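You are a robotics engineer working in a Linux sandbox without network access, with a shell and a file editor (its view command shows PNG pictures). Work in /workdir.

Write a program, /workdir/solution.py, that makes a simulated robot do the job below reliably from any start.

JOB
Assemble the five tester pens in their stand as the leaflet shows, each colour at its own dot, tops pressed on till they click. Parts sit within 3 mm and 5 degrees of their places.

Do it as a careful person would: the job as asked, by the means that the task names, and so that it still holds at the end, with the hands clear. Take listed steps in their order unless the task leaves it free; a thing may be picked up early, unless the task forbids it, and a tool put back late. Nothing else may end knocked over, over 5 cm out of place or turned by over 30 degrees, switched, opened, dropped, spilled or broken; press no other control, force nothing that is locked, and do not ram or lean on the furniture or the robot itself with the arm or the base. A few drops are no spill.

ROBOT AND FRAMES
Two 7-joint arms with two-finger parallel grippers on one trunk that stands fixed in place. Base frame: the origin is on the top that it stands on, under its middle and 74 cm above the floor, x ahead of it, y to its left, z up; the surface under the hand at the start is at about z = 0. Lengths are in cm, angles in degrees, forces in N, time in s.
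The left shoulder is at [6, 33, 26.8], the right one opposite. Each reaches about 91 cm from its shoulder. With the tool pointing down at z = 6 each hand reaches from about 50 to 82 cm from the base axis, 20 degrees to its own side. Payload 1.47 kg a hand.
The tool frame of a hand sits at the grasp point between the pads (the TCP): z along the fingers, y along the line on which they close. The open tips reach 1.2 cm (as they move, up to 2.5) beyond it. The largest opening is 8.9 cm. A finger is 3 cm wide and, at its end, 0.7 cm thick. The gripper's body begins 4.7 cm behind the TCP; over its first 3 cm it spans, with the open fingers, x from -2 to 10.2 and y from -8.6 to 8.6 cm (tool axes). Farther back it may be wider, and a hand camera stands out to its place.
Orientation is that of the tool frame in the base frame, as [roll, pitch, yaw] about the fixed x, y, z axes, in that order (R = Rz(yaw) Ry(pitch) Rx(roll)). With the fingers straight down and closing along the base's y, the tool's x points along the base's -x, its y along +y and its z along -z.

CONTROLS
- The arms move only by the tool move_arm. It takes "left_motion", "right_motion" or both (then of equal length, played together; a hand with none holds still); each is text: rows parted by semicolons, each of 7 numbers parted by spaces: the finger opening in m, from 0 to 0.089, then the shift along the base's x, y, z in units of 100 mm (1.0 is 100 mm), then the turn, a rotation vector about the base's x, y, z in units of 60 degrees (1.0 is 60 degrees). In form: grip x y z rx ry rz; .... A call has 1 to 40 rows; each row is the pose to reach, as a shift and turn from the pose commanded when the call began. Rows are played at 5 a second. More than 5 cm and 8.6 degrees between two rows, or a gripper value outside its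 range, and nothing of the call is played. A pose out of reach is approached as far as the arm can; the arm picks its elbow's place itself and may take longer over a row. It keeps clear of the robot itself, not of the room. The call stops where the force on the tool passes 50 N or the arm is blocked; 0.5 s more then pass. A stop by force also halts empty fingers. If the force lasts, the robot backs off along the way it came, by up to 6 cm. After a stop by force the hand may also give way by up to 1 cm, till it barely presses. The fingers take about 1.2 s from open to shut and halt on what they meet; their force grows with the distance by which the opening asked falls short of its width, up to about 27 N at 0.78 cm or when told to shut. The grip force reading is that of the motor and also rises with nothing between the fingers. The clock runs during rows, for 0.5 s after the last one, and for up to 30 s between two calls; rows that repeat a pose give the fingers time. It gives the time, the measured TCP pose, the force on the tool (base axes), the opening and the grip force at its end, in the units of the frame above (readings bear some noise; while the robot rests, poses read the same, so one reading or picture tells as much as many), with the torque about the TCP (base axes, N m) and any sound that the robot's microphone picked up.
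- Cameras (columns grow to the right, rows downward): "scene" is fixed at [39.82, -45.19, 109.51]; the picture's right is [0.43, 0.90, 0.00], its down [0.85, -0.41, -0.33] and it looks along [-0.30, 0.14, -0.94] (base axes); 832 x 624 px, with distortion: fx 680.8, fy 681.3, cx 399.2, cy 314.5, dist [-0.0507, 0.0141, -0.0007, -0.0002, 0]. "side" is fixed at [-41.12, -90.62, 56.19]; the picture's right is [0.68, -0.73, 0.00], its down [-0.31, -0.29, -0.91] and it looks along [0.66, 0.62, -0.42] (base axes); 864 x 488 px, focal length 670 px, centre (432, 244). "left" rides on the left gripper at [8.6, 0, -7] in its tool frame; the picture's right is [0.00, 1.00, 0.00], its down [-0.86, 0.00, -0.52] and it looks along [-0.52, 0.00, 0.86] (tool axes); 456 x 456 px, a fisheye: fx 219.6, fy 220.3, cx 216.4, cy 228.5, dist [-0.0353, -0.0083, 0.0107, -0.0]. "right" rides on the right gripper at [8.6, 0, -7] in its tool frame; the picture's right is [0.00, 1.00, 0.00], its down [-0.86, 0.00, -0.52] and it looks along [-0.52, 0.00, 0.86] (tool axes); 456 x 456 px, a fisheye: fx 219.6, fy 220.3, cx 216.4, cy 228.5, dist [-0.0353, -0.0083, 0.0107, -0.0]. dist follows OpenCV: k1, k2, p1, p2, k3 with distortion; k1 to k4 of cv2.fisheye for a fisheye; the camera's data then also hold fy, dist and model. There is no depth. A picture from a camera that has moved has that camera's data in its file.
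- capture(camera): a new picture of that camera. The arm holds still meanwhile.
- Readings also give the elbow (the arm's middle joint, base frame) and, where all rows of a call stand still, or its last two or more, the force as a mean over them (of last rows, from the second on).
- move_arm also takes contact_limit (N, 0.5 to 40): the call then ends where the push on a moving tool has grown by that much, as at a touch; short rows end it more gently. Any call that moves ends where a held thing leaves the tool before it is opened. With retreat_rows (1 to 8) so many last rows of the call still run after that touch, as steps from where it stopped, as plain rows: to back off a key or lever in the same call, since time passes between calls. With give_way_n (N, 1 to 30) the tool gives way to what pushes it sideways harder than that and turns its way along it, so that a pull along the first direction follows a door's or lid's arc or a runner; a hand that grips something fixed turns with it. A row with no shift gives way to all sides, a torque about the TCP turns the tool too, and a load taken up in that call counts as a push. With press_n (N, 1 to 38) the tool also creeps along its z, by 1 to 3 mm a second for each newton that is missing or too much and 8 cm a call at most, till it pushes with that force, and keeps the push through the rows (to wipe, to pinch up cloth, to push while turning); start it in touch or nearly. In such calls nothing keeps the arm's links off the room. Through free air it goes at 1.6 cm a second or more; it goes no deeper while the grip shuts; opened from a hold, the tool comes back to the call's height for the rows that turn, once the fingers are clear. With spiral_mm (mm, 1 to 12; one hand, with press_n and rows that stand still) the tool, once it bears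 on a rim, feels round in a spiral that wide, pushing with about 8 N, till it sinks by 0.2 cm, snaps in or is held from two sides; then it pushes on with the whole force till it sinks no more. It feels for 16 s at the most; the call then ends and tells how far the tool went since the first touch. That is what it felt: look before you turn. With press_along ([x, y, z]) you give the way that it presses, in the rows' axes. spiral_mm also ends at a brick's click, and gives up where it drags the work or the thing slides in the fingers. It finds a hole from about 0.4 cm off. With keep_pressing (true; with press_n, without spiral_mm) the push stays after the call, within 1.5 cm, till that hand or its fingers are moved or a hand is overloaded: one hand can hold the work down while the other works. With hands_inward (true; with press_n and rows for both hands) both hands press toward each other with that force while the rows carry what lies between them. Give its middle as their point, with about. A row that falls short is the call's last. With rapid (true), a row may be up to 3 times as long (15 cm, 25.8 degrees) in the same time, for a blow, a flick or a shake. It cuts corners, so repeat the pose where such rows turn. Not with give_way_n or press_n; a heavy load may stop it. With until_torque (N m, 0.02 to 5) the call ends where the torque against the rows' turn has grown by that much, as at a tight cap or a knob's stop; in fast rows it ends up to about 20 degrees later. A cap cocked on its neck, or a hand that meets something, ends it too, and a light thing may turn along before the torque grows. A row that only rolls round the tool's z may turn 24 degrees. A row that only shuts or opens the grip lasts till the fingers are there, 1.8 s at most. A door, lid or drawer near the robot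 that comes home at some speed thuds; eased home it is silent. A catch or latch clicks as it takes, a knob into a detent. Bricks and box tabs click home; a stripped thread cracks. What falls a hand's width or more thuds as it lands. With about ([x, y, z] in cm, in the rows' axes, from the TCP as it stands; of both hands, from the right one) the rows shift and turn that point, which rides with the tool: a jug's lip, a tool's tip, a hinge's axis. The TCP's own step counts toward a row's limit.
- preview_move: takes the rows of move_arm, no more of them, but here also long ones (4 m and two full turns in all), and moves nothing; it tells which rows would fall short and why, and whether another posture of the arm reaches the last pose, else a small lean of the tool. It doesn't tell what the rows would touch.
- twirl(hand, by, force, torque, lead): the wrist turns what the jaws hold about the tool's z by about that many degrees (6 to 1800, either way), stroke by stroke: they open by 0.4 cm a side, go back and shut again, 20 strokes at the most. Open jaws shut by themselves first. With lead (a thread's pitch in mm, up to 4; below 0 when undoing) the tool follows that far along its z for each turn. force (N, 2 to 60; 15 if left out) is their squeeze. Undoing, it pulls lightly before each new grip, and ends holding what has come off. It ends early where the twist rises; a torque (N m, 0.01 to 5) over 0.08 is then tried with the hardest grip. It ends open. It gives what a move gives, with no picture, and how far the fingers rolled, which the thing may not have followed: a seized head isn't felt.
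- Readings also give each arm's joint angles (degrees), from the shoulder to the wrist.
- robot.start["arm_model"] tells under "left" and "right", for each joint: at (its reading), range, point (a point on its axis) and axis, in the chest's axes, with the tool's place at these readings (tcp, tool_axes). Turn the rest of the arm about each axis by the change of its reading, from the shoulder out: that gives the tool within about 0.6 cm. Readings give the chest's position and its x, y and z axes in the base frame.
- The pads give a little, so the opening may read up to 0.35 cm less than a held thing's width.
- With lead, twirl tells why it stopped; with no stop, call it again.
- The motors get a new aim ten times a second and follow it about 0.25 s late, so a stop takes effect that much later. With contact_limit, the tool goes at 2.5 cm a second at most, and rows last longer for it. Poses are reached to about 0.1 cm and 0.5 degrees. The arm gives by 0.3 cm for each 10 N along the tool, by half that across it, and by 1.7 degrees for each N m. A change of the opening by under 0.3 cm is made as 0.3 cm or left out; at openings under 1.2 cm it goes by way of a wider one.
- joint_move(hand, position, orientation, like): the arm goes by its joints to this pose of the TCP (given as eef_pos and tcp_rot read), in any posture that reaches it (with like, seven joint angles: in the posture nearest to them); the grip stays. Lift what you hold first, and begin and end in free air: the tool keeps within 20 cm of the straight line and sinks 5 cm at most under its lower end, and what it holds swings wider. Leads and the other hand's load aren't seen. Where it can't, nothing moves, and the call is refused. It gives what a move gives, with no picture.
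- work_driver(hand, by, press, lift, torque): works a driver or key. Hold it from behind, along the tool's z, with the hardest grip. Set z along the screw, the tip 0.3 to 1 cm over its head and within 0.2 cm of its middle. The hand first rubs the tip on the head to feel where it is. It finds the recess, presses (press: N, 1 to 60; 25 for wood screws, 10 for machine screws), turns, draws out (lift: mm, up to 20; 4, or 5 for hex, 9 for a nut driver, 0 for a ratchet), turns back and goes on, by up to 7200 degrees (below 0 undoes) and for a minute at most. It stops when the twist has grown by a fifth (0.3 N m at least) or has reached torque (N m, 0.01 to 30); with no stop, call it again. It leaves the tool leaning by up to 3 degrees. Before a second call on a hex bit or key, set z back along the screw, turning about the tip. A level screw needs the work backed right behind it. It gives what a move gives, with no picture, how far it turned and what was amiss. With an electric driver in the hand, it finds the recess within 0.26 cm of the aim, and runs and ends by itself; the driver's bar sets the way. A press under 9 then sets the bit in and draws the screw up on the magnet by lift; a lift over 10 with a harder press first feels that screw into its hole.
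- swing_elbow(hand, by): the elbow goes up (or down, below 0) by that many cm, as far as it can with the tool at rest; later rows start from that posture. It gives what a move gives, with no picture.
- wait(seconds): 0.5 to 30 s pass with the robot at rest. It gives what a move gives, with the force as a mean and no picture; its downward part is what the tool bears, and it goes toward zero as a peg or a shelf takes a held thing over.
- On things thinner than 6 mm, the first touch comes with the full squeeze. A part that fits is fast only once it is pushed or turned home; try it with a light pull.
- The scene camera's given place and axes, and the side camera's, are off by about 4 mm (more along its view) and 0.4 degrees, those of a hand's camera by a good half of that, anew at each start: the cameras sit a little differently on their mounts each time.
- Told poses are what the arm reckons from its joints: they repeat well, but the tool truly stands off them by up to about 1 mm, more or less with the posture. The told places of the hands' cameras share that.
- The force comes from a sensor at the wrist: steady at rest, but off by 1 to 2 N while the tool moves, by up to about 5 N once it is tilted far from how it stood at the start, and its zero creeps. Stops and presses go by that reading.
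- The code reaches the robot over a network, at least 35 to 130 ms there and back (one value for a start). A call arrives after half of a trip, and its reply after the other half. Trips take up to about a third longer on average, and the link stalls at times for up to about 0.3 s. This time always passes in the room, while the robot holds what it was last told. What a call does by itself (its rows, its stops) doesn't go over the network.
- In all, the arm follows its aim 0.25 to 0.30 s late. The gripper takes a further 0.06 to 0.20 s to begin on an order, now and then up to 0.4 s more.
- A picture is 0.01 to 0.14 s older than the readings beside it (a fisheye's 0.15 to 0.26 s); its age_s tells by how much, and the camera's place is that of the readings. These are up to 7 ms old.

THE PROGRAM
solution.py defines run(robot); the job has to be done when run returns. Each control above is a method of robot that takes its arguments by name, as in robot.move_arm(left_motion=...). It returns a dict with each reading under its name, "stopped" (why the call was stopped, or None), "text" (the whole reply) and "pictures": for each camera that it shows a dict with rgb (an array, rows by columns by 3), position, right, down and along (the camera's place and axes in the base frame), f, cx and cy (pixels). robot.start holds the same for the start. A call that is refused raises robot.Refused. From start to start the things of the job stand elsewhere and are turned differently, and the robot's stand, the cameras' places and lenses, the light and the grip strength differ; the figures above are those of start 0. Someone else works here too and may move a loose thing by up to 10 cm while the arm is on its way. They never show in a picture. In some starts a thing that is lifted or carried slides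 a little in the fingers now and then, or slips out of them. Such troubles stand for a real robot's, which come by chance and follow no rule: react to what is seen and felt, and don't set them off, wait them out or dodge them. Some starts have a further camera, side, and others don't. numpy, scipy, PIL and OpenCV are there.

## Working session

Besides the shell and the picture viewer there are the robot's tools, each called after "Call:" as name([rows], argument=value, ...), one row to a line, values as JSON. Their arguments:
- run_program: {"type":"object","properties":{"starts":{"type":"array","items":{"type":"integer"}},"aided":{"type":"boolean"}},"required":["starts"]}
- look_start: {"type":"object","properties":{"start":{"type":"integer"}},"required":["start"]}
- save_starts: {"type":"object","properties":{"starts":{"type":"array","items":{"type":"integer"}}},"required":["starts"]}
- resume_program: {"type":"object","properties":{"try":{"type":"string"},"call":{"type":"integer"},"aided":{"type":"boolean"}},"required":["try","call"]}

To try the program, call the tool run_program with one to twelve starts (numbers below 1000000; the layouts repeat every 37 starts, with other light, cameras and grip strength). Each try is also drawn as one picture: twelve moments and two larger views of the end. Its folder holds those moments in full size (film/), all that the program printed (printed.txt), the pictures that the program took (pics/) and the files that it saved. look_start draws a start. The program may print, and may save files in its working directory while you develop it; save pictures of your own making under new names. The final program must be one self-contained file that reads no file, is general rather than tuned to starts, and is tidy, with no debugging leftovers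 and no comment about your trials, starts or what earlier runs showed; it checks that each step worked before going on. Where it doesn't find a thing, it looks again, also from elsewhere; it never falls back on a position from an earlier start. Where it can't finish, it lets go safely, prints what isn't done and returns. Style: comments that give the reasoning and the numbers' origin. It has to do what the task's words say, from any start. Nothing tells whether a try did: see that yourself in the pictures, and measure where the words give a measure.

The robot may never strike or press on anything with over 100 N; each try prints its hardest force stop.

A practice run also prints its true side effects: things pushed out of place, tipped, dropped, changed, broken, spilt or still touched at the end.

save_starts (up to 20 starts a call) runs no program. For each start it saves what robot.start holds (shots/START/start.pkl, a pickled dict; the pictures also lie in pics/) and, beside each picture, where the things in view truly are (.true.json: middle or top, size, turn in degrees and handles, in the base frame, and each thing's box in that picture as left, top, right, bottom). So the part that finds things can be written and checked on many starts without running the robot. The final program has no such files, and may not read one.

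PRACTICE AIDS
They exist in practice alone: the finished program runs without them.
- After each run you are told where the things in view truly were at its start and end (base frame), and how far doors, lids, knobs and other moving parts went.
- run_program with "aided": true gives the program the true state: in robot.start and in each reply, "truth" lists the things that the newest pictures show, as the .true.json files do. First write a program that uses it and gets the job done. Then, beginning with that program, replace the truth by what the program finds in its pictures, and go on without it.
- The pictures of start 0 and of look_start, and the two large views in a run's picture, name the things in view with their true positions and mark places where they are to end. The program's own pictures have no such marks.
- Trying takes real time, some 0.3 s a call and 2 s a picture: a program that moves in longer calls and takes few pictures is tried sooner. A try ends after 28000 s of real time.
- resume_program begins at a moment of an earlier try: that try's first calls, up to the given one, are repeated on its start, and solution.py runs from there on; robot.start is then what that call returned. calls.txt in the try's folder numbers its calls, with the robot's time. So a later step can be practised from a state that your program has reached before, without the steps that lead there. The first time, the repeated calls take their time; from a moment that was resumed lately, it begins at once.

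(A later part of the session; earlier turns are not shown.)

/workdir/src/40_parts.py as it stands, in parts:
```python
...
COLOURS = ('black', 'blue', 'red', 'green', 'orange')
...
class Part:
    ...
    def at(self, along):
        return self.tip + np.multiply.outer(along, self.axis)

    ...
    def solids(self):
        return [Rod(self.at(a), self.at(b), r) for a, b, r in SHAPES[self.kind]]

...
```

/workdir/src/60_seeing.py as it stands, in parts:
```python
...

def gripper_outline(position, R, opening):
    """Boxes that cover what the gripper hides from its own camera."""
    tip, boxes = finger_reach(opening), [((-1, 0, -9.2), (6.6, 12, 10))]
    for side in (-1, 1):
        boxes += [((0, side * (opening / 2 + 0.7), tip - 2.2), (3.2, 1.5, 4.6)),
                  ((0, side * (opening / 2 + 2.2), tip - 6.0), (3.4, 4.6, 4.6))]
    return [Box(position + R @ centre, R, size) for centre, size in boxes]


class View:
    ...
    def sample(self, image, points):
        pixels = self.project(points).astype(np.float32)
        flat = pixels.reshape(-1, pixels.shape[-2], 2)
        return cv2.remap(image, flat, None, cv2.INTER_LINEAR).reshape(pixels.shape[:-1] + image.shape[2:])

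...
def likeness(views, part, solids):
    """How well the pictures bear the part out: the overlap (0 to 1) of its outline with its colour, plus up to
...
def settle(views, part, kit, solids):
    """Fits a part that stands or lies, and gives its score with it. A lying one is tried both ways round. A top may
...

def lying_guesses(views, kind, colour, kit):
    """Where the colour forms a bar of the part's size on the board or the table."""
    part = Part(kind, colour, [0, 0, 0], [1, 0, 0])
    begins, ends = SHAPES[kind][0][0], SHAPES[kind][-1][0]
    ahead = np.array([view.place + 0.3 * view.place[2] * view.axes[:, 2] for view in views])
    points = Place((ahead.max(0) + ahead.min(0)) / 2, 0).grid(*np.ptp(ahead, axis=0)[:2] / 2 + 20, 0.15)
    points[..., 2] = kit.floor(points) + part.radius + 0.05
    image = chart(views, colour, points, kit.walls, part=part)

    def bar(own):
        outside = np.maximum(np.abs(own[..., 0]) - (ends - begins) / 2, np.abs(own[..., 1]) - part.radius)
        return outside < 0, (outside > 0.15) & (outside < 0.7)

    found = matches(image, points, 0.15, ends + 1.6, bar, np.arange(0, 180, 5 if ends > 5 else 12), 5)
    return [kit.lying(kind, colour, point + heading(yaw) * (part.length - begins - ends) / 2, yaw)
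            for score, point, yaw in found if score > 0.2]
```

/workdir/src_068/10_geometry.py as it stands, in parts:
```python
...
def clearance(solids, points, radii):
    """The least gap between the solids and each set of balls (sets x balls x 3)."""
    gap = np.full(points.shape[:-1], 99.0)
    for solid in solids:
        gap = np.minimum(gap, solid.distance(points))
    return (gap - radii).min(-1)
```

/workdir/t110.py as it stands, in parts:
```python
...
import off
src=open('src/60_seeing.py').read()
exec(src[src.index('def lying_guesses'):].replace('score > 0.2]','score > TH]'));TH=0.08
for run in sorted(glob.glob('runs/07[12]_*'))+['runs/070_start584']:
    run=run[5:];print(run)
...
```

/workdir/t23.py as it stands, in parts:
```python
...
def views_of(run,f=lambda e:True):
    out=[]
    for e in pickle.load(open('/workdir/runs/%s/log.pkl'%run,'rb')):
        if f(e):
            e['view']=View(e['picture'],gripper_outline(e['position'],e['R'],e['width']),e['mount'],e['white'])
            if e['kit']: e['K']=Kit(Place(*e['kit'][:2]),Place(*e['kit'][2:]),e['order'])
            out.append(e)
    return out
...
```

```bash
cd /workdir && cat > t111.py <<'E'
from t23 import *
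import random
src=open('src/60_seeing.py').read()
exec(src[src.index('def lying_guesses'):].replace('score > 0.2]','score > TH]'));TH=0.1
runs=sorted(glob.glob('runs/065_*'))+sorted(glob.glob('runs/062_*'))+['runs/070_start584'];random.seed(1);t0=time.time();n=0
for run in runs[int(sys.argv[1])::2]:
    run=run[5:]
    if not glob.glob('runs/%s/log.pkl'%run): continue
    V=views_of(run,lambda e:e['tag']=='look_at' and len(e['parts'])>10 and e['n']>380 and e['position'][2]>12)
    for e in random.sample(V,min(len(V),9)):
        v=e['view'];kit=e['K'];parts={k:Part(*k,*x) for k,x in e['parts'].items()};n+=1
        for col in COLOURS:
            others=[p for k,p in parts.items() if k!=('top',col)];solids=kit.walls+[s for p in others for s in p.solids()];t=e['truth'].get(col+' top')
            for g in lying_guesses([v],'top',col,kit):
                if (likeness([v],g,solids) or 0)<=.15: continue
                s,p=settle([v],g,kit,solids)
                free=clearance([x for o in others for x in o.solids()]+([] if p.upright else kit.walls),p.at(np.linspace(.2,.8,7)*3.6),0)>0
                d=t and np.linalg.norm(p.centre-t['centre'])
                if free and s>.4 and (p.upright or not t or d>1.5): print(run,e['n'],col,'%.2f'%s,round(p.axis[2]),(p.centre-kit.board.origin).round(1),t and ('d %.1f'%d,t['centre'][2],t['tilt']),flush=True)
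print(n,time.time()-t0)
E
(OMP_NUM_THREADS=1 timeout 560 python3 t111.py 0 > a.txt &  OMP_NUM_THREADS=1 timeout 560 python3 t111.py 1 > b.txt; wait); cat a.txt b.txt
```

```text
065_start407 447 black 0.42 0 [  3.9 -18.5   4.9] ('d 7.4', 1.5, 90)
065_start407 447 black 0.43 0 [  3.7 -20.7   4.9] ('d 5.8', 1.5, 90)
065_start407 476 black 0.44 0 [  3.5 -26.7   4.9] ('d 4.8', 1.5, 90)
065_start407 476 blue 0.57 0 [  3.7 -34.    4.9] ('d 4.4', 1.5, 90)
065_start407 775 red 0.55 0 [12.1  0.6 -0.2] ('d 18.4', 14.3, 0)
065_start407 775 orange 0.56 0 [ 13.4 -16.5  -0.2] ('d 20.6', 14.3, 1)
065_start407 775 orange 0.57 0 [ 13.5 -16.5  -0.2] ('d 20.6', 14.3, 1)
065_start407 444 black 0.42 0 [  3.8 -20.3   4.9] ('d 6.0', 1.5, 90)
065_start407 444 black 0.41 0 [  7.1 -15.5   0.6] ('d 9.4', 1.5, 90)
065_start407 444 black 0.41 0 [  4.  -18.9   4.9] ('d 7.1', 1.5, 90)
065_start407 444 red 0.42 0 [ 9.8 -0.2  0.2] ('d 15.3', 14.3, 0)
065_start407 453 black 0.54 0 [19.1 13.  -0.2] ('d 40.4', 1.5, 90)
065_start407 453 black 0.54 0 [19.  13.  -0.2] ('d 40.4', 1.5, 90)
065_start407 453 black 0.55 0 [19.1 13.  -0.2] ('d 40.4', 1.5, 90)
065_start407 763 black 0.51 0 [ 5.  14.7  0.6] ('d 15.4', 14.3, 0)
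065_start407 763 blue 0.59 0 [5.2 7.5 0.6] ('d 14.3', 14.3, 0)
065_start407 763 green 0.51 0 [-7.2 14.   0.6] ('d 19.7', 19.0, 93)
065_start407 763 green 0.46 0 [-6.4 12.4  0.6] ('d 19.1', 19.0, 93)
065_start407 763 orange 0.59 0 [  6.2 -14.3   0.6] ('d 15.3', 14.3, 1)
065_start407 470 black 0.55 0 [  3.5 -22.8   4.9] ('d 4.7', 1.5, 90)
065_start407 470 black 0.48 0 [  3.8 -22.8   4.9] ('d 4.6', 1.5, 90)
065_start407 470 blue 0.75 0 [  4.3 -29.7   4.9] ('d 5.6', 1.5, 90)
065_start407 473 black 0.45 0 [  3.5 -24.9   4.9] ('d 4.4', 1.5, 90)
065_start407 473 blue 0.59 0 [  3.7 -32.1   4.9] ('d 4.5', 1.5, 90)
065_start414 632 black 0.62 0 [ 4.7 14.7  0.6] ('d 15.2', 14.3, 0)
065_start414 632 green 0.60 0 [ 5.6 -7.   0.6] ('d 14.2', 14.3, 0)
065_start414 632 orange 0.68 0 [  6.3 -14.4   0.6] ('d 15.3', 14.3, 0)
065_start414 632 orange 0.78 0 [  6.9 -14.6   0.6] ('d 15.6', 14.3, 0)
065_start414 438 black 0.44 0 [ -0.9 -15.5   0.6] ('d 27.2', 14.3, 0)
065_start414 694 red 0.62 0 [ 3.8 -6.1  0.6] ('d 14.6', 14.3, 0)
065_start414 694 green 0.64 0 [  2.2 -10.1   5.6] ('d 9.9', 14.3, 0)
065_start414 694 green 0.80 0 [  4.3 -14.9   0.6] ('d 17.1', 14.3, 0)
065_start414 694 green 0.49 0 [  2.4 -10.4   5.6] ('d 10.1', 14.3, 0)
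065_start414 694 green 0.80 0 [  4.3 -14.9   0.6] ('d 17.1', 14.3, 0)
065_start414 387 black 0.50 0 [ -3.8 -15.3   0.6] ('d 10.9', 3.5, 0)
065_start414 387 green 0.55 0 [-3.3 14.3  0.6] ('d 20.1', 19.4, 40)
065_start414 679 black 0.54 0 [ 4.6 14.4  0.6] ('d 15.0', 14.3, 0)
065_start414 679 red 0.45 0 [5.2 0.2 0.6] ('d 13.8', 14.3, 0)
065_start414 679 green 0.67 0 [ 5.4 -7.1  0.6] ('d 14.1', 14.3, 0)
065_start414 679 orange 0.65 0 [  6.3 -14.4   0.6] ('d 15.3', 14.3, 0)
065_start414 721 red 0.62 0 [ 3.9 -6.1  0.6] ('d 14.7', 14.3, 0)
065_start414 721 green 0.63 0 [  2.3 -10.1   5.6] ('d 9.9', 14.3, 0)
065_start414 721 green 0.81 0 [  4.3 -14.9   0.6] ('d 17.1', 14.3, 0)
065_start414 721 green 0.50 0 [  2.4 -10.5   5.6] ('d 10.2', 14.3, 0)
065_start414 721 green 0.81 0 [  4.3 -14.9   0.6] ('d 17.1', 14.3, 0)
065_start414 721 orange 0.73 0 [  3.1 -17.    4.9] ('d 12.5', 14.3, 0)
065_start414 724 blue 0.46 0 [1.4 9.9 5.6] ('d 9.8', 14.3, 0)
065_start414 724 blue 0.62 0 [ 3.1 14.3  0.6] ('d 16.6', 14.3, 0)
065_start414 724 red 0.65 0 [3.4 6.4 0.6] ('d 14.7', 14.3, 0)
065_start414 724 green 0.62 1 [ 3.6 -1.1  1.8] ('d 12.5', 14.3, 0)
065_start419 385 black 0.53 0 [ -3.9 -15.2   0.6] ('d 9.5', 1.5, 90)
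065_start419 617 black 0.47 0 [12.2 16.9 -0.2] ('d 20.3', 14.3, 0)
065_start419 617 blue 0.41 0 [11.6  7.5 -0.2] ('d 18.3', 14.3, 0)
065_start419 617 red 0.52 0 [11.5 -0.3 -0.2] ('d 17.9', 14.3, 1)
065_start419 617 red 0.55 0 [12.2 -0.4 -0.2] ('d 18.3', 14.3, 1)
065_start419 617 green 0.47 0 [11.9 -8.8 -0.2] ('d 18.8', 14.3, 0)
065_start419 617 orange 0.45 0 [ 12.  -16.8  -0.2] ('d 20.1', 14.3, 0)
065_start419 617 orange 0.55 0 [ 12.2 -16.7  -0.2] ('d 20.1', 14.3, 0)
065_start419 558 black 0.50 0 [ 5.8 14.2  0.6] ('d 15.2', 14.3, 0)
065_start419 558 black 0.72 0 [-8.7  9.   0.6] ('d 15.2', 14.3, 0)
065_start419 558 black 0.58 0 [ -4.  -15.3   0.6] ('d 27.2', 14.3, 0)
065_start419 558 red 0.48 0 [-8.4  7.9  0.6] ('d 18.0', 19.1, 25)
065_start419 558 green 0.63 0 [ 5.1 -7.2  0.6] ('d 14.1', 14.3, 0)
065_start419 558 orange 0.63 0 [  5.5 -14.7   0.6] ('d 15.2', 14.3, 0)
065_start419 490 black 0.50 0 [-7.6 14.2  0.6] ('d 19.3', 18.8, 77)
065_start419 490 black 0.51 0 [ -4.  -15.2   0.6] ('d 27.1', 18.8, 77)
065_start419 490 green 0.51 0 [ 4.9 -6.9  0.6] ('d 14.0', 14.3, 0)
065_start419 490 orange 0.65 0 [  5.4 -14.6   0.6] ('d 15.2', 14.3, 0)
065_start419 437 green 0.65 0 [ 4.9 -7.   0.6] ('d 14.0', 14.3, 0)
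065_start419 604 black 0.49 0 [ 5.2 14.1  0.6] ('d 14.9', 14.3, 0)
065_start419 604 green 0.59 0 [ 4.8 -6.8  0.6] ('d 13.9', 14.3, 0)
065_start419 604 orange 0.47 0 [  5.3 -14.5   0.6] ('d 15.1', 14.3, 0)
065_start419 623 blue 0.47 0 [1.8 9.3 5.7] ('d 9.4', 14.3, 0)
065_start419 623 blue 0.76 0 [ 3.5 13.3  0.6] ('d 16.0', 14.3, 0)
065_start419 623 red 0.63 0 [3.5 5.8 0.6] ('d 14.3', 14.3, 1)
065_start419 620 red 0.68 1 [ 3.3 -6.1  1.8] ('d 13.5', 14.3, 1)
065_start419 620 green 0.54 0 [ 1.5 -9.6  5.7] ('d 9.6', 14.3, 0)
065_start419 620 green 0.66 0 [  2.9 -14.5   0.6] ('d 16.7', 14.3, 0)
065_start424 742 black 0.70 0 [  4.7 -15.    0.6] ('d 27.2', 14.3, 0)
065_start424 742 blue 0.49 0 [1.2 9.8 5.6] ('d 9.8', 14.3, 0)
065_start424 742 blue 0.58 0 [ 0.4 11.1  5.6] ('d 10.5', 14.3, 0)
065_start424 742 red 0.62 1 [3.1 6.5 1.8] ('d 13.7', 14.3, 0)
065_start424 739 red 0.51 0 [ 1.9 -3.3  5.6] ('d 8.6', 14.3, 0)
065_start424 739 red 0.75 0 [ 3.9 -6.1  0.6] ('d 14.6', 14.3, 0)
065_start424 739 green 0.55 0 [ 2.4 -9.5  5.6] ('d 9.7', 14.3, 0)
065_start424 739 green 0.80 0 [  4.5 -14.5   0.6] ('d 16.9', 14.3, 0)
065_start424 739 green 0.85 0 [  4.5 -14.5   0.6] ('d 17.0', 14.3, 0)
065_start424 739 orange 0.66 0 [  3.2 -16.9   4.9] ('d 12.3', 14.3, 0)
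065_start424 579 green 0.83 0 [ -3.8 -18.3   2.2] ('d 1.9', 1.5, 90)
065_start424 579 orange 0.52 0 [  2.2 -26.3   4.9] ('d 5.2', 1.5, 90)
065_start424 573 green 0.76 0 [ -3.7 -17.4   2.2] ('d 1.7', 1.5, 90)
065_start424 573 orange 0.48 0 [  2.3 -22.2   4.9] ('d 4.5', 1.5, 90)
065_start424 573 orange 0.45 0 [  2.5 -22.1   4.9] ('d 4.5', 1.5, 90)
065_start424 736 black 0.44 0 [ -3.5 -15.5   0.6] ('d 27.2', 14.3, 0)
065_start424 553 black 0.48 -1 [ 8.  15.6  1.8] ('d 15.0', 14.3, 0)
065_start424 553 black 0.44 -1 [ 8.5 16.1  0.9] ('d 16.2', 14.3, 0)
065_start424 553 blue 0.44 0 [9.2 9.1 0.4] ('d 15.7', 14.3, 0)
065_start424 553 green 0.70 0 [ -4.  -16.6   2.2] ('d 1.9', 1.5, 90)
065_start424 576 green 0.71 0 [ -3.7 -18.    2.2] ('d 1.8', 1.5, 90)
065_start424 576 orange 0.49 0 [  2.4 -23.9   4.9] ('d 4.4', 1.5, 90)
065_start424 576 orange 0.50 0 [  2.3 -24.    4.9] ('d 4.4', 1.5, 90)
065_start432 401 black 0.70 0 [-7.9 15.1  0.6] ('d 44.3', 1.5, 90)
065_start432 401 black 0.48 0 [ -3.9 -15.3   0.6] ('d 13.9', 1.5, 90)
065_start432 401 green 0.46 0 [-6.1 11.8  0.6] ('d 18.8', 19.0, 43)
065_start432 401 green 0.44 0 [-5.6 10.1  0.6] ('d 18.3', 19.0, 43)
065_start432 593 black 0.53 0 [-8.  14.7  0.6] ('d 19.9', 19.2, 65)
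065_start432 593 black 0.50 0 [-7.2 13.   0.6] ('d 19.2', 19.2, 65)
065_start432 593 blue 0.45 0 [5.1 6.9 0.6] ('d 14.0', 14.3, 0)
065_start432 593 red 0.46 0 [4.9 0.2 0.6] ('d 13.7', 14.3, 0)
065_start432 593 green 0.51 0 [ 5.1 -6.8  0.6] ('d 14.0', 14.3, 0)
065_start432 593 orange 0.71 0 [  5.8 -14.5   0.6] ('d 15.3', 14.3, 0)
065_start432 593 orange 0.77 0 [  5.9 -14.8   0.6] ('d 15.4', 14.3, 0)
065_start432 431 black 0.51 0 [-8.3 15.8  0.6] ('d 45.1', 1.5, 90)
065_start432 431 blue 0.51 0 [-6.9 13.   0.6] ('d 19.0', 18.9, 43)
065_start432 431 green 0.48 0 [ 5.  -6.9  0.6] ('d 14.0', 14.3, 0)
065_start432 556 blue 0.46 0 [5.2 6.7 0.6] ('d 14.1', 14.3, 0)
065_start432 556 green 0.55 0 [ 5.2 -7.1  0.6] ('d 14.1', 14.3, 0)
065_start432 556 orange 0.62 0 [  5.7 -14.5   0.6] ('d 15.2', 14.3, 0)
065_start432 611 red 0.49 0 [ 1.4 -3.3  5.6] ('d 8.6', 14.3, 0)
065_start432 611 red 0.74 1 [ 3.3 -6.4  1.8] ('d 13.7', 14.3, 0)
065_start432 611 green 0.61 0 [ 1.7 -9.8  5.6] ('d 9.7', 14.3, 0)
065_start432 611 green 0.48 0 [  3.5 -13.9   0.6] ('d 16.4', 14.3, 0)
065_start432 611 green 0.61 0 [  3.5 -14.2   0.6] ('d 16.6', 14.3, 0)
065_start432 472 green 0.54 0 [ 5.1 -7.   0.6] ('d 14.0', 14.3, 0)
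065_start432 615 black 0.42 0 [ -3.7 -15.3   0.6] ('d 27.2', 14.3, 0)
065_start432 615 blue 0.47 0 [1.8 9.6 5.6] ('d 9.6', 14.3, 0)
065_start432 615 blue 0.74 0 [ 3.6 14.6  0.6] ('d 16.9', 14.3, 0)
065_start432 615 blue 0.70 0 [ 1.1 10.8  5.6] ('d 10.2', 14.3, 0)
065_start432 615 red 0.61 0 [3.6 6.1 0.6] ('d 14.6', 14.3, 0)
065_start432 608 green 0.46 0 [11.8 -8.2 -0.2] ('d 18.6', 14.3, 0)
065_start432 608 orange 0.42 0 [ 12.4 -16.5  -0.2] ('d 20.1', 14.3, 0)
065_start439 460 black 0.50 0 [  2.2 -24.    4.9] ('d 4.6', 1.5, 90)
065_start439 460 black 0.60 0 [  2.1 -24.    4.8] ('d 4.5', 1.5, 90)
065_start439 460 blue 0.54 0 [  2.7 -26.4   4.9] ('d 4.8', 1.5, 90)
065_start439 460 blue 0.56 0 [  2.7 -26.5   4.9] ('d 4.8', 1.5, 90)
065_start439 460 red 0.76 0 [ -3.4 -30.    2.2] ('d 1.9', 1.5, 90)
065_start439 460 orange 0.50 0 [ 4.1 -2.7  5.6] ('d 9.9', 14.3, 0)
065_start439 460 orange 0.85 0 [5.5 1.1 0.6] ('d 16.3', 14.3, 0)
065_start439 460 orange 0.59 0 [ 3.2 -2.1  5.6] ('d 10.1', 14.3, 0)
065_start439 460 orange 0.64 0 [ 4.  -2.3  5.6] ('d 10.1', 14.3, 0)
065_start439 722 black 0.61 0 [-22.2  -2.2  -0.2] ('d 27.7', 14.3, 0)
065_start439 722 blue 0.55 0 [ 1.2 10.1  5.6] ('d 9.9', 14.3, 0)
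065_start439 722 blue 0.59 0 [ 2.9 14.4  0.6] ('d 16.7', 14.3, 0)
065_start439 722 red 0.42 0 [1.4 3.4 5.6] ('d 8.6', 14.3, 0)
065_start439 722 red 0.72 1 [3.2 6.7 1.8] ('d 13.8', 14.3, 0)
065_start439 652 black 0.54 0 [ -3.1 -17.2   2.2] ('d 19.7', 1.5, 90)
065_start439 652 blue 0.49 0 [ -3.2 -14.7   0.6] ('d 19.9', 19.2, 83)
065_start439 652 blue 0.48 -1 [ -3.9 -12.9   1.8] ('d 18.0', 19.2, 83)
065_start439 652 orange 0.53 0 [  6.1 -14.3   0.6] ('d 15.3', 14.3, 0)
065_start439 719 red 0.62 1 [ 3.8 -6.1  1.8] ('d 13.8', 14.3, 0)
065_start439 719 green 0.57 0 [ 2.5 -9.9  5.6] ('d 10.0', 14.3, 0)
065_start439 719 green 0.63 0 [  4.5 -14.1   0.6] ('d 16.7', 14.3, 0)
065_start439 719 green 0.82 0 [  4.5 -14.7   0.6] ('d 17.1', 14.3, 0)
065_start439 719 green 0.54 0 [  2.6 -10.5   5.6] ('d 10.3', 14.3, 0)
065_start439 719 orange 0.71 0 [  3.  -17.3   4.9] ('d 12.7', 14.3, 0)
065_start439 396 orange 0.58 0 [14.1  7.8 -0.2] ('d 26.1', 21.5, 9)
065_start439 457 black 0.59 0 [ -1.  -15.7   0.6] ('d 10.6', 1.5, 90)
065_start439 457 green 0.72 1 [ 5.6 -9.4  1.8] ('d 13.2', 14.3, 0)
065_start439 457 orange 0.85 0 [  4.4 -15.8   4.9] ('d 11.5', 14.3, 0)
065_start439 457 orange 0.73 1 [  5.9 -18.8   1.8] ('d 16.0', 14.3, 0)
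065_start439 463 black 0.66 0 [  2.2 -25.8   4.8] ('d 4.2', 1.5, 90)
065_start439 463 black 0.66 0 [  2.2 -25.8   4.8] ('d 4.2', 1.5, 90)
065_start439 463 blue 0.60 0 [  2.8 -28.3   4.9] ('d 4.3', 1.5, 90)
065_start439 463 blue 0.61 0 [  2.7 -28.4   4.9] ('d 4.3', 1.5, 90)
065_start439 463 red 0.77 0 [ -3.3 -30.7   2.2] ('d 1.6', 1.5, 90)
062_start350 581 black 0.42 0 [ -2.6 -10.9   5.7] ('d 21.1', 14.3, 0)
062_start350 599 green 0.76 0 [ -3.6 -17.5   2.2] ('d 1.7', 1.5, 90)
062_start350 599 orange 0.58 0 [ 4.5 -1.7  5.7] ('d 10.4', 14.3, 0)
062_start350 599 orange 0.55 0 [ 3.7 -1.3  5.7] ('d 10.6', 14.3, 0)
062_start350 599 orange 0.82 0 [6.  2.1 0.6] ('d 16.9', 14.3, 0)
062_start350 599 orange 0.55 0 [ 3.8 -1.3  5.7] ('d 10.7', 14.3, 0)
062_start350 575 black 0.60 0 [ 8.4 14.4  0.6] ('d 15.7', 14.3, 0)
062_start350 575 blue 0.43 0 [8.8 7.1 0.6] ('d 14.9', 14.3, 0)
062_start350 575 blue 0.43 0 [8.3 6.9 0.6] ('d 14.6', 14.3, 0)
062_start350 575 blue 0.42 0 [9.1 7.1 0.4] ('d 15.2', 14.3, 0)
062_start350 575 green 0.73 0 [ -3.9 -16.5   2.2] ('d 1.9', 1.5, 90)
062_start350 602 green 0.73 0 [ -3.7 -18.2   2.2] ('d 1.9', 1.5, 90)
062_start350 696 red 0.60 0 [ 3.8 -5.6  0.6] ('d 14.4', 14.3, 0)
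062_start350 696 green 0.61 0 [ 2.4 -9.5  5.7] ('d 9.6', 14.3, 0)
062_start350 696 green 0.77 0 [  4.4 -14.4   0.6] ('d 16.8', 14.3, 0)
062_start350 696 green 0.81 0 [  4.4 -14.4   0.6] ('d 16.8', 14.3, 0)
062_start350 696 orange 0.84 0 [  3.3 -17.    4.9] ('d 12.4', 14.3, 0)
062_start350 696 orange 0.84 0 [  3.3 -17.    4.9] ('d 12.4', 14.3, 0)
062_start350 593 black 0.46 0 [ -0.3 -15.8   0.6] ('d 27.3', 14.3, 0)
062_start350 593 black 0.53 0 [  6.8 -15.7   0.6] ('d 27.7', 14.3, 0)
062_start350 593 green 0.69 0 [ -3.5 -16.4   2.2] ('d 2.0', 1.5, 90)
062_start350 593 orange 0.73 0 [  7.5 -18.9   0.6] ('d 17.2', 14.3, 0)
062_start350 593 orange 0.65 0 [  7.5 -19.3   0.6] ('d 17.4', 14.3, 0)
062_start350 593 orange 0.65 0 [  7.5 -19.3   0.6] ('d 17.4', 14.3, 0)
062_start374 585 black 0.43 0 [12.5 16.6 -0.2] ('d 20.3', 14.3, 0)
062_start374 585 black 0.42 0 [12.4 17.  -0.2] ('d 20.4', 14.3, 0)
062_start374 585 black 0.52 0 [ -4.6 -15.4   0.6] ('d 27.5', 14.3, 0)
062_start374 588 black 0.71 0 [ -3.7 -15.3   0.6] ('d 27.2', 14.3, 0)
062_start374 588 red 0.65 0 [ 3.6 -6.3  0.6] ('d 14.7', 14.3, 0)
062_start374 588 green 0.50 0 [ 1.7 -9.6  5.7] ('d 9.7', 14.3, 0)
062_start374 588 green 0.78 0 [  3.5 -14.8   0.6] ('d 17.0', 14.3, 0)
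062_start374 588 green 0.60 0 [  3.5 -14.6   0.6] ('d 16.9', 14.3, 0)
062_start374 413 black 0.82 0 [10.3 16.8 -0. ] ('d 45.3', 3.5, 0)
062_start374 413 red 0.45 0 [ 9.6 14.7 -0.2] ('d 26.1', 21.1, 99)
062_start374 440 red 0.54 0 [5.2 0.2 0.6] ('d 13.8', 14.3, 0)
062_start374 591 blue 0.50 0 [ 2.2 10.   5.7] ('d 9.9', 14.3, 0)
062_start374 591 blue 0.69 0 [ 4.1 14.   0.6] ('d 16.6', 14.3, 0)
062_start374 591 red 0.75 0 [3.6 5.8 0.6] ('d 14.5', 14.3, 0)
062_start374 534 black 0.46 0 [12.5 19.8 -0.2] ('d 21.8', 14.3, 0)
062_start374 534 black 0.49 0 [ -3.8 -15.4   0.6] ('d 27.3', 14.3, 0)
062_start374 534 red 0.54 0 [ 5.4 -0.1  0.6] ('d 13.9', 14.3, 0)
062_start374 534 green 0.50 0 [ 5.5 -6.8  0.6] ('d 14.2', 14.3, 0)
062_start376 566 black 0.65 0 [ -3.8 -15.3   0.6] ('d 27.2', 14.3, 0)
062_start376 566 red 0.72 0 [ 3.5 -5.8  0.6] ('d 14.5', 14.3, 0)
062_start376 566 green 0.48 0 [  2.1 -10.    5.7] ('d 9.9', 14.3, 0)
062_start376 566 green 0.68 0 [  4.1 -14.2   0.6] ('d 16.7', 14.3, 0)
062_start376 566 green 0.65 0 [  4.1 -14.3   0.6] ('d 16.8', 14.3, 0)
062_start376 402 orange 0.55 0 [  5.3 -14.8   0.6] ('d 15.3', 14.3, 0)
062_start376 402 orange 0.74 0 [  5.9 -15.2   0.6] ('d 15.7', 14.3, 0)
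062_start376 562 orange 0.44 0 [ 12.8 -17.1  -0.2] ('d 20.8', 14.3, 0)
062_start376 562 orange 0.41 0 [ 12.8 -17.1  -0.2] ('d 20.8', 14.3, 0)
062_start376 570 blue 0.46 0 [1.8 9.9 5.7] ('d 9.8', 14.3, 0)
062_start376 570 blue 0.58 0 [ 1.2 10.9  5.7] ('d 10.3', 14.3, 0)
062_start376 570 blue 0.60 0 [ 3.9 14.4  0.6] ('d 16.8', 14.3, 0)
062_start376 570 red 0.41 0 [1.8 3.5 5.7] ('d 8.6', 14.3, 0)
062_start376 570 red 0.78 0 [3.5 6.3 0.6] ('d 14.6', 14.3, 0)
062_start376 570 green 0.42 0 [ 3.4 -1.4  0.6] ('d 13.5', 14.3, 0)
< truncated lines 223-417 >
....76 0 [  4.3 -14.1   0.6] ('d 16.7', 14.3, 0)
065_start426 667 orange 0.75 0 [  3.3 -16.9   4.9] ('d 12.4', 14.3, 0)
065_start426 529 blue 0.42 0 [8.9 8.9 0.6] ('d 15.5', 14.3, 0)
065_start426 529 red 0.45 0 [9.3 1.8 0.3] ('d 15.3', 14.3, 0)
065_start426 529 red 0.43 0 [8.7 1.6 0.6] ('d 14.7', 14.3, 0)
065_start426 553 black 0.77 0 [ -4.3 -28.6   2.2] ('d 1.7', 1.5, 90)
065_start435 392 orange 0.47 0 [-6.  11.5  0.6] ('d 18.5', 18.9, 43)
065_start435 392 orange 0.47 0 [-6.1 11.6  0.6] ('d 18.5', 18.9, 43)
065_start435 392 orange 0.48 0 [-6.3 11.7  0.6] ('d 18.5', 18.9, 43)
065_start435 468 black 0.56 0 [  3.1 -12.6   0.6] ('d 27.5', 14.3, 0)
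065_start435 468 black 0.52 0 [ -3.7 -12.5   0.6] ('d 27.4', 14.3, 0)
065_start435 468 black 0.62 0 [-3.2 16.9  1.8] ('d 13.0', 14.3, 0)
065_start435 468 orange 0.63 0 [ -0.5 -11.5   0.6] ('d 14.1', 14.3, 0)
065_start435 869 black 0.64 0 [ 6.  14.6  0.6] ('d 15.4', 14.3, 0)
065_start435 869 blue 0.57 0 [5.6 7.  0.6] ('d 14.2', 14.3, 0)
065_start435 869 red 0.63 0 [-6.2 10.6  0.6] ('d 18.9', 19.2, 29)
065_start435 869 red 0.61 0 [-5.6 11.1  0.6] ('d 19.1', 19.2, 29)
065_start435 869 orange 0.62 0 [  5.6 -14.6   0.6] ('d 15.1', 14.3, 0)
065_start435 942 black 0.46 0 [ -3.7 -15.5   0.6] ('d 27.2', 14.3, 0)
065_start435 582 black 0.74 0 [ -4.5 -15.2   0.6] ('d 27.1', 14.3, 0)
065_start435 582 black 0.48 0 [-4.7 -2.2  0.6] ('d 17.1', 14.3, 0)
065_start435 582 black 0.46 0 [-4.7 -2.6  0.6] ('d 17.4', 14.3, 0)
065_start435 582 black 0.74 0 [ -4.5 -15.2   0.6] ('d 27.1', 14.3, 0)
065_start435 582 black 0.48 0 [-4.6 -2.2  0.6] ('d 17.1', 14.3, 0)
065_start440 456 black 0.50 0 [  2.3 -29.9   4.9] ('d 4.3', 1.5, 90)
065_start440 456 black 0.50 0 [  2.3 -29.9   4.9] ('d 4.3', 1.5, 90)
065_start440 456 blue 0.64 0 [  3.7 -30.7   4.9] ('d 4.4', 1.5, 90)
065_start440 456 orange 0.76 0 [ -3.8 -22.1   2.2] ('d 1.7', 1.5, 90)
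065_start440 782 black 0.74 0 [  4.9 -14.9   0.6] ('d 27.2', 14.3, 0)
065_start440 782 black 0.73 0 [  4.9 -14.8   0.6] ('d 27.2', 14.3, 0)
065_start440 782 blue 0.58 0 [1.2 9.9 5.7] ('d 9.8', 14.3, 0)
065_start440 782 blue 0.63 0 [ 0.4 11.   5.7] ('d 10.4', 14.3, 0)
065_start440 782 blue 0.71 0 [ 2.5 14.1  0.6] ('d 16.5', 14.3, 0)
065_start440 782 red 0.53 0 [1.3 3.5 5.7] ('d 8.6', 14.3, 0)
065_start440 782 red 0.67 0 [3.  6.3 0.6] ('d 14.6', 14.3, 0)
065_start440 602 black 0.74 0 [  4.9 -14.9   0.6] ('d 16.0', 1.5, 90)
065_start440 602 black 0.73 0 [  4.8 -14.8   0.6] ('d 16.0', 1.5, 90)
065_start440 602 red 0.49 0 [1.4 3.6 5.7] ('d 8.6', 14.3, 0)
065_start440 602 red 0.72 1 [3.1 6.8 1.8] ('d 13.8', 14.3, 0)
065_start440 779 red 0.56 0 [ 3.8 -5.8  0.6] ('d 14.6', 14.3, 0)
065_start440 779 green 0.48 0 [ 2.3 -9.4  5.7] ('d 9.6', 14.3, 0)
065_start440 779 green 0.54 0 [  4.5 -13.8   0.6] ('d 16.6', 14.3, 0)
065_start440 779 green 0.61 0 [ 1.8 -9.9  5.7] ('d 9.8', 14.3, 0)
065_start440 779 green 0.75 0 [  4.3 -14.3   0.6] ('d 16.9', 14.3, 0)
065_start440 779 orange 0.77 0 [  3.3 -17.    4.9] ('d 12.4', 14.3, 0)
065_start440 431 black 0.60 0 [ -1.5 -15.4   0.6] ('d 15.3', 1.5, 90)
065_start440 431 red 0.40 0 [9.6 0.2 0.2] ('d 15.2', 14.3, 0)
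065_start440 431 orange 0.55 0 [ -4.5 -20.6   2.2] ('d 2.0', 1.5, 90)
065_start440 453 orange 0.72 0 [ -3.8 -21.3   2.2] ('d 1.7', 1.5, 90)
065_start440 459 blue 0.66 0 [  3.6 -32.6   4.9] ('d 4.5', 1.5, 90)
065_start440 459 orange 0.71 0 [ -3.8 -22.8   2.2] ('d 2.0', 1.5, 90)
065_start440 434 black 0.59 0 [ -1.5 -15.4   0.6] ('d 15.4', 1.5, 90)
065_start440 434 black 0.40 0 [ 4.8 15.7  0.6] ('d 46.0', 1.5, 90)
065_start440 434 black 0.47 0 [1.  9.4 5.7] ('d 40.0', 1.5, 90)
065_start440 434 orange 0.67 0 [ -4.4 -21.1   2.2] ('d 1.8', 1.5, 90)
062_start371 426 green 0.52 0 [ 5.  -6.8  0.6] ('d 14.0', 14.3, 0)
062_start371 426 orange 0.64 0 [  5.4 -14.6   0.6] ('d 15.2', 14.3, 0)
062_start371 426 orange 0.77 0 [  5.9 -14.9   0.6] ('d 15.5', 14.3, 0)
062_start371 543 black 0.52 0 [ -3.5 -15.3   0.6] ('d 27.1', 14.3, 0)
062_start371 543 red 0.68 1 [ 3.4 -6.1  1.8] ('d 13.6', 14.3, 0)
062_start371 543 green 0.44 0 [ 1.7 -9.5  5.7] ('d 9.5', 14.3, 0)
062_start371 543 green 0.58 0 [  3.4 -14.1   0.6] ('d 16.5', 14.3, 0)
062_start371 482 black 0.52 0 [ 5.1 14.3  0.6] ('d 15.0', 14.3, 0)
062_start371 401 black 0.48 0 [-13.1   7.6  -0.2] ('d 34.8', 3.5, 0)
062_start371 401 orange 0.64 0 [  5.4 -14.6   0.6] ('d 15.2', 14.3, 1)
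062_start371 401 orange 0.75 0 [  5.9 -14.8   0.6] ('d 15.5', 14.3, 1)
062_start371 540 black 0.47 0 [12.  16.9 -0.2] ('d 20.1', 14.3, 0)
062_start371 540 red 0.59 0 [11.5  0.1 -0.2] ('d 17.9', 14.3, 0)
062_start371 540 red 0.55 0 [11.6  0.3 -0.2] ('d 18.0', 14.3, 0)
062_start371 540 green 0.46 0 [11.5 -8.  -0.2] ('d 18.3', 14.3, 0)
062_start371 540 green 0.47 0 [11.6 -8.1 -0.2] ('d 18.4', 14.3, 0)
062_start371 540 orange 0.59 0 [ 12.3 -16.4  -0.2] ('d 20.1', 14.3, 0)
062_start371 540 orange 0.64 0 [ 12.4 -16.4  -0.2] ('d 20.2', 14.3, 0)
062_start371 540 orange 0.58 0 [ 12.2 -16.4  -0.2] ('d 20.0', 14.3, 0)
062_start371 546 blue 0.57 0 [1.7 9.6 5.7] ('d 9.6', 14.3, 0)
062_start371 546 blue 0.76 0 [ 3.3 14.6  0.6] ('d 16.8', 14.3, 0)
062_start371 546 blue 0.74 0 [ 0.9 10.8  5.7] ('d 10.2', 14.3, 0)
062_start371 546 red 0.79 1 [3.3 6.5 1.8] ('d 13.7', 14.3, 0)
062_start371 528 black 0.63 0 [ 5.4 14.3  0.6] ('d 15.0', 14.3, 0)
062_start371 528 orange 0.63 0 [  5.7 -14.5   0.6] ('d 15.2', 14.3, 0)
062_start371 528 orange 0.88 0 [  6.2 -14.9   0.6] ('d 15.6', 14.3, 0)
062_start375 544 black 0.53 0 [-12.1  12.4  -0.2] ('d 40.0', 1.5, 90)
062_start375 544 red 0.41 0 [5.3 0.3 0.6] ('d 13.9', 14.3, 0)
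062_start375 544 green 0.55 0 [ 5.1 -6.7  0.6] ('d 14.0', 14.3, 0)
062_start375 544 orange 0.64 0 [  5.6 -14.2   0.6] ('d 15.1', 14.3, 0)
062_start375 544 orange 0.72 0 [  5.8 -14.7   0.6] ('d 15.4', 14.3, 0)
062_start375 497 black 0.63 0 [14.4  9.7 -0.2] ('d 38.6', 1.5, 90)
062_start375 497 black 0.46 0 [ -4.5 -15.2   0.6] ('d 11.4', 1.5, 90)
062_start375 497 red 0.43 0 [14.   7.3 -0.2] ('d 25.4', 21.2, 63)
062_start375 497 green 0.52 0 [ 5.4 -6.9  0.6] ('d 14.2', 14.3, 0)
062_start375 497 orange 0.67 0 [  6.1 -14.9   0.6] ('d 15.6', 14.3, 0)
062_start375 497 orange 0.92 0 [  6.3 -15.    0.6] ('d 15.7', 14.3, 0)
062_start375 606 red 0.76 0 [ 3.7 -6.3  0.6] ('d 14.7', 14.3, 0)
062_start375 606 green 0.54 0 [ 1.8 -9.8  5.6] ('d 9.8', 14.3, 0)
062_start375 606 green 0.61 0 [  3.7 -14.3   0.6] ('d 16.8', 14.3, 0)
062_start375 606 green 0.50 0 [  1.5 -10.1   5.6] ('d 9.9', 14.3, 0)
062_start375 590 black 0.43 0 [-11.4  12.4  -0.2] ('d 20.0', 18.9, 61)
062_start375 590 blue 0.51 0 [5.1 7.2 0.6] ('d 14.1', 14.3, 0)
062_start375 590 red 0.45 0 [5.  0.2 0.6] ('d 13.7', 14.3, 0)
062_start375 590 green 0.48 0 [ 5.1 -6.7  0.6] ('d 14.0', 14.3, 0)
062_start375 590 orange 0.65 0 [  5.6 -14.3   0.6] ('d 15.2', 14.3, 0)
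062_start375 590 orange 0.73 0 [  5.9 -14.7   0.6] ('d 15.4', 14.3, 0)
062_start375 609 black 0.57 0 [  3.3 -15.3   0.6] ('d 27.2', 14.3, 0)
062_start375 609 blue 0.53 0 [ 2.  10.   5.6] ('d 9.9', 14.3, 0)
062_start375 609 blue 0.61 0 [ 3.9 14.5  0.6] ('d 16.8', 14.3, 0)
062_start375 609 red 0.43 0 [2.  3.5 5.6] ('d 8.7', 14.3, 0)
062_start375 609 red 0.70 0 [3.9 6.4 0.6] ('d 14.8', 14.3, 0)
062_start375 603 black 0.47 0 [ -4.6 -15.3   0.6] ('d 27.3', 14.3, 0)
062_start375 603 red 0.48 0 [12.5 -0.1 -0.2] ('d 18.6', 14.3, 0)
062_start375 603 orange 0.45 0 [ 12.9 -17.2  -0.2] ('d 20.8', 14.3, 0)
062_start375 603 orange 0.43 0 [ 13.  -17.   -0.2] ('d 20.8', 14.3, 0)
062_start375 448 black 0.49 0 [ -4.7 -15.3   0.6] ('d 11.4', 1.5, 90)
062_start375 448 orange 0.65 0 [  5.3 -14.6   0.6] ('d 15.2', 14.3, 0)
062_start378 651 black 0.68 0 [ -3.2 -15.4   0.6] ('d 27.1', 14.3, 0)
062_start378 651 red 0.65 1 [ 3.6 -6.   1.8] ('d 13.6', 14.3, 0)
062_start378 651 green 0.67 0 [  2.3 -10.6   5.6] ('d 10.0', 14.3, 3)
062_start378 651 green 0.55 0 [  2.3 -10.3   5.6] ('d 9.8', 14.3, 3)
062_start378 563 orange 0.72 0 [ -4.5 -22.5   2.2] ('d 2.1', 1.5, 90)
062_start378 634 black 0.56 0 [ 0.8 17.8  0.6] ('d 15.8', 14.3, 0)
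062_start378 634 black 0.51 0 [ -3.2 -15.4   0.6] ('d 27.1', 14.3, 0)
062_start378 634 blue 0.51 0 [4.7 7.  0.6] ('d 14.0', 14.3, 0)
062_start378 634 green 0.70 0 [ 5.5 -7.6  0.6] ('d 14.1', 14.3, 3)
062_start378 634 orange 0.47 0 [-0.1 13.2  0.6] ('d 20.4', 19.9, 85)
062_start378 679 blue 0.54 0 [1.2 9.7 5.6] ('d 9.6', 14.3, 0)
062_start378 679 blue 0.72 0 [ 0.5 10.8  5.6] ('d 10.2', 14.3, 0)
062_start378 679 blue 0.64 0 [ 2.8 14.6  0.6] ('d 16.8', 14.3, 0)
062_start378 679 red 0.72 1 [3.2 6.6 1.8] ('d 13.7', 14.3, 0)
062_start378 560 orange 0.80 0 [ -4.6 -21.8   2.2] ('d 1.8', 1.5, 90)
062_start378 557 orange 0.77 0 [ -4.5 -21.1   2.2] ('d 1.7', 1.5, 90)
062_start381 533 black 0.71 0 [ -3.8 -15.3   0.6] ('d 27.2', 14.3, 0)
062_start381 533 red 0.65 1 [ 3.4 -6.3  1.8] ('d 13.7', 14.3, 0)
062_start381 533 green 0.46 0 [ 1.8 -9.7  5.7] ('d 9.8', 14.3, 0)
062_start381 533 green 0.55 0 [  3.6 -13.9   0.6] ('d 16.5', 14.3, 0)
062_start381 533 green 0.59 0 [ 1.2 -9.9  5.7] ('d 9.7', 14.3, 0)
062_start381 533 green 0.71 0 [  3.4 -14.5   0.6] ('d 16.8', 14.3, 0)
062_start381 469 black 0.75 0 [-6.9 12.   0.6] ('d 36.2', 1.5, 90)
062_start381 469 black 0.45 0 [ -3.8 -15.3   0.6] ('d 9.1', 1.5, 90)
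062_start381 469 blue 0.75 0 [-6.  11.3  0.6] ('d 19.3', 19.4, 37)
062_start381 469 green 0.43 0 [ 5.4 -6.7  0.6] ('d 14.2', 14.3, 0)
062_start381 469 orange 0.57 0 [  5.8 -14.5   0.6] ('d 15.4', 14.3, 0)
062_start381 469 orange 0.77 0 [  6.2 -14.8   0.6] ('d 15.7', 14.3, 0)
062_start381 393 black 0.48 0 [ -3.8 -15.4   0.6] ('d 9.1', 1.5, 90)
062_start381 393 black 0.47 1 [-7.6 16.   1.8] ('d 40.3', 1.5, 90)
062_start381 393 green 0.49 0 [-7.2 12.3  0.6] ('d 18.9', 19.0, 43)
062_start381 393 green 0.42 0 [-5.8 10.5  0.6] ('d 18.4', 19.0, 43)
062_start381 393 orange 0.62 0 [  5.9 -14.5   0.6] ('d 15.5', 14.3, 0)
062_start381 393 orange 0.79 0 [  6.2 -14.8   0.6] ('d 15.7', 14.3, 0)
062_start381 517 black 0.50 0 [-6.  11.5  0.6] ('d 18.6', 18.9, 86)
062_start381 517 black 0.52 0 [-7.5 14.2  0.6] ('d 19.6', 18.9, 86)
062_start381 517 black 0.44 0 [ -3.8 -15.3   0.6] ('d 27.1', 18.9, 86)
062_start381 517 black 0.41 0 [-6.  11.6  0.6] ('d 18.6', 18.9, 86)
062_start381 517 blue 0.53 0 [5.3 7.  0.6] ('d 14.2', 14.3, 0)
062_start381 517 green 0.44 0 [ 5.5 -6.7  0.6] ('d 14.2', 14.3, 0)
062_start381 517 orange 0.59 0 [  5.8 -14.4   0.6] ('d 15.3', 14.3, 0)
062_start381 517 orange 0.71 0 [  6.1 -14.8   0.6] ('d 15.6', 14.3, 0)
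062_start381 536 black 0.68 0 [  3.9 -14.9   0.6] ('d 27.0', 14.3, 0)
062_start381 536 black 0.65 0 [  3.8 -14.9   0.6] ('d 26.9', 14.3, 0)
062_start381 536 blue 0.54 0 [1.8 9.7 5.7] ('d 9.7', 14.3, 0)
062_start381 536 blue 0.71 0 [ 3.3 13.9  0.6] ('d 16.4', 14.3, 0)
062_start381 536 blue 0.69 0 [ 1.  10.8  5.7] ('d 10.3', 14.3, 0)
062_start381 536 red 0.41 0 [1.5 3.3 5.7] ('d 8.6', 14.3, 0)
062_start381 536 red 0.72 1 [3.5 6.4 1.8] ('d 13.8', 14.3, 0)
062_start381 536 green 0.54 1 [ 3.4 -1.1  1.8] ('d 12.6', 14.3, 0)
062_start381 530 black 0.48 0 [ -3.9 -15.3   0.6] ('d 27.2', 14.3, 0)
062_start381 530 black 0.48 0 [ -3.9 -15.4   0.6] ('d 27.3', 14.3, 0)
062_start381 530 red 0.56 0 [12.2 -0.1 -0.2] ('d 18.4', 14.3, 0)
062_start381 530 green 0.42 0 [12.2 -8.3 -0.2] ('d 18.9', 14.3, 0)
062_start381 530 orange 0.55 0 [ 12.6 -16.8  -0.2] ('d 20.6', 14.3, 0)
062_start381 530 orange 0.64 0 [ 12.9 -16.7  -0.2] ('d 20.7', 14.3, 0)
062_start381 421 black 0.61 0 [15.3 14.9 -0.2] ('d 41.4', 1.5, 90)
062_start381 421 black 0.60 0 [ -4.5 -15.1   0.6] ('d 9.6', 1.5, 90)
062_start381 421 green 0.40 0 [ 5.2 -6.8  0.6] ('d 14.1', 14.3, 0)
062_start381 421 orange 0.62 0 [  5.3 -14.5   0.6] ('d 15.2', 14.3, 0)
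062_start381 421 orange 0.71 0 [  6.  -14.9   0.6] ('d 15.6', 14.3, 0)
062_start383 582 blue 0.53 0 [2.  9.8 5.7] ('d 9.8', 14.3, 0)
062_start383 582 blue 0.67 0 [ 4.  14.3  0.6] ('d 16.7', 14.3, 0)
062_start383 582 blue 0.63 0 [ 1.3 10.8  5.7] ('d 10.2', 14.3, 0)
062_start383 582 red 0.68 0 [3.6 6.2 0.6] ('d 14.6', 14.3, 0)
062_start383 579 black 0.67 0 [ -3.9 -15.3   0.6] ('d 27.2', 14.3, 0)
062_start383 579 red 0.70 1 [ 3.4 -6.4  1.8] ('d 13.7', 14.3, 0)
062_start383 579 green 0.59 0 [ 1.9 -9.7  5.7] ('d 9.7', 14.3, 0)
062_start383 579 green 0.59 0 [  3.7 -14.1   0.6] ('d 16.6', 14.3, 0)
062_start383 579 green 0.61 0 [  3.7 -14.5   0.6] ('d 16.9', 14.3, 0)
062_start383 562 black 0.47 0 [ -4.  -15.3   0.6] ('d 25.8', 21.8, 89)
062_start383 562 blue 0.52 0 [5.2 6.8 0.6] ('d 14.0', 14.3, 0)
062_start383 562 green 0.55 0 [ 5.  -7.1  0.6] ('d 14.0', 14.3, 0)
062_start383 562 orange 0.53 0 [  5.2 -14.7   0.6] ('d 15.1', 14.3, 0)
062_start383 576 black 0.49 0 [ -4.  -15.4   0.6] ('d 27.3', 14.3, 0)
062_start383 576 red 0.56 0 [11.8 -0.3 -0.2] ('d 18.2', 14.3, 0)
062_start383 576 red 0.55 0 [11.9 -0.3 -0.2] ('d 18.2', 14.3, 0)
062_start383 576 green 0.44 0 [12.  -8.3 -0.2] ('d 18.7', 14.3, 0)
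062_start383 576 green 0.43 0 [12.  -8.3 -0.2] ('d 18.7', 14.3, 0)
062_start383 576 orange 0.56 0 [ 12.4 -16.9  -0.2] ('d 20.3', 14.3, 0)
062_start383 576 orange 0.61 0 [ 12.4 -16.9  -0.2] ('d 20.4', 14.3, 0)
062_start383 576 orange 0.57 0 [ 12.2 -16.8  -0.2] ('d 20.2', 14.3, 0)
062_start383 468 black 0.48 0 [10.9 18.4 -0.2] ('d 45.0', 1.5, 90)
062_start383 468 black 0.44 0 [ -4.  -15.2   0.6] ('d 11.1', 1.5, 90)
062_start383 468 black 0.43 0 [  4.1 -15.3   0.6] ('d 10.7', 1.5, 90)
062_start383 468 green 0.40 0 [ 5.2 -7.   0.6] ('d 14.1', 14.3, 0)
062_start386 537 blue 0.84 0 [ -4.3 -30.    2.2] ('d 2.0', 1.5, 90)
062_start386 537 orange 0.57 0 [ 4.2 -2.2  5.7] ('d 10.1', 14.3, 0)
062_start386 537 orange 0.81 0 [5.8 1.4 0.6] ('d 16.5', 14.3, 0)
062_start386 537 orange 0.62 0 [ 4.2 -2.   5.7] ('d 10.3', 14.3, 0)
062_start386 487 black 0.55 0 [ 5.4 14.2  0.6] ('d 15.1', 14.3, 0)
062_start386 487 black 0.54 0 [16.4  6.5 -0.2] ('d 21.6', 14.3, 0)
062_start386 487 red 0.41 0 [16.4  4.6 -0.2] ('d 26.1', 21.1, 54)
062_start386 487 green 0.56 0 [ 5.  -7.   0.6] ('d 14.0', 14.3, 0)
062_start386 487 orange 0.56 0 [  5.2 -14.2   0.6] ('d 15.0', 14.3, 0)
062_start386 543 blue 0.85 0 [ -4.2 -31.4   2.2] ('d 1.8', 1.5, 90)
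062_start386 532 black 0.59 0 [ 3.5 17.4  1.8] ('d 14.8', 14.3, 0)
062_start386 532 black 0.54 0 [ -1.  -15.7   0.6] ('d 27.3', 14.3, 0)
062_start386 532 orange 0.49 0 [  4.2 -15.8   4.8] ('d 11.4', 14.3, 0)
062_start386 532 orange 0.43 0 [  4.6 -16.2   4.8] ('d 11.8', 14.3, 0)
062_start386 512 black 0.64 0 [ 8.4 14.6  0.6] ('d 15.8', 14.3, 0)
062_start386 512 black 0.63 0 [ 8.4 14.6  0.6] ('d 15.8', 14.3, 0)
062_start386 512 black 0.44 0 [ -1.2 -15.7   0.6] ('d 27.3', 14.3, 0)
062_start386 512 red 0.52 0 [ 9.2 -0.2  0.4] ('d 15.0', 14.3, 0)
062_start386 512 red 0.45 0 [ 8.6 -0.2  0.6] ('d 14.5', 14.3, 0)
062_start386 618 black 0.44 0 [ -4.  -15.5   0.6] ('d 27.2', 14.3, 0)
062_start386 618 orange 0.48 0 [ 13.  -16.4  -0.2] ('d 20.3', 14.3, 0)
062_start386 540 blue 0.87 0 [ -4.2 -30.7   2.2] ('d 1.8', 1.5, 90)
99 159.00599670410156
```

```bash
cd /workdir && cat a.txt b.txt | awk '$5!="0"' | grep -v "14.3, " | cut -c1-100 | head -20
```

```text
065_start439 652 blue 0.48 -1 [ -3.9 -12.9   1.8] ('d 18.0', 19.2, 83)
062_start385 480 black 0.46 -1 [  2.7 -15.2   1.8] ('d 12.4', 1.5, 90)
070_start584 770 blue 0.58 1 [-14.2 -16.1   0.9] ('d 0.6', 1.8, 180)
070_start584 642 black 0.72 -1 [ -1.4 -24.9   1.8] ('d 1.9', 1.5, 90)
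070_start584 626 blue 0.57 1 [-14.2 -16.1   0.9] ('d 0.6', 1.8, 180)
070_start584 820 blue 0.46 -1 [ 4.  13.4  1.8] ('d 15.8', 14.8, 177)
105 177.76019072532654
065_start409 541 black 0.83 -1 [-2.9 12.7  1.8] ('d 37.8', 1.5, 90)
065_start409 548 black 0.82 -1 [-2.7 11.8  1.8] ('d 36.9', 1.5, 90)
062_start381 393 black 0.47 1 [-7.6 16.   1.8] ('d 40.3', 1.5, 90)
99 159.00599670410156
```

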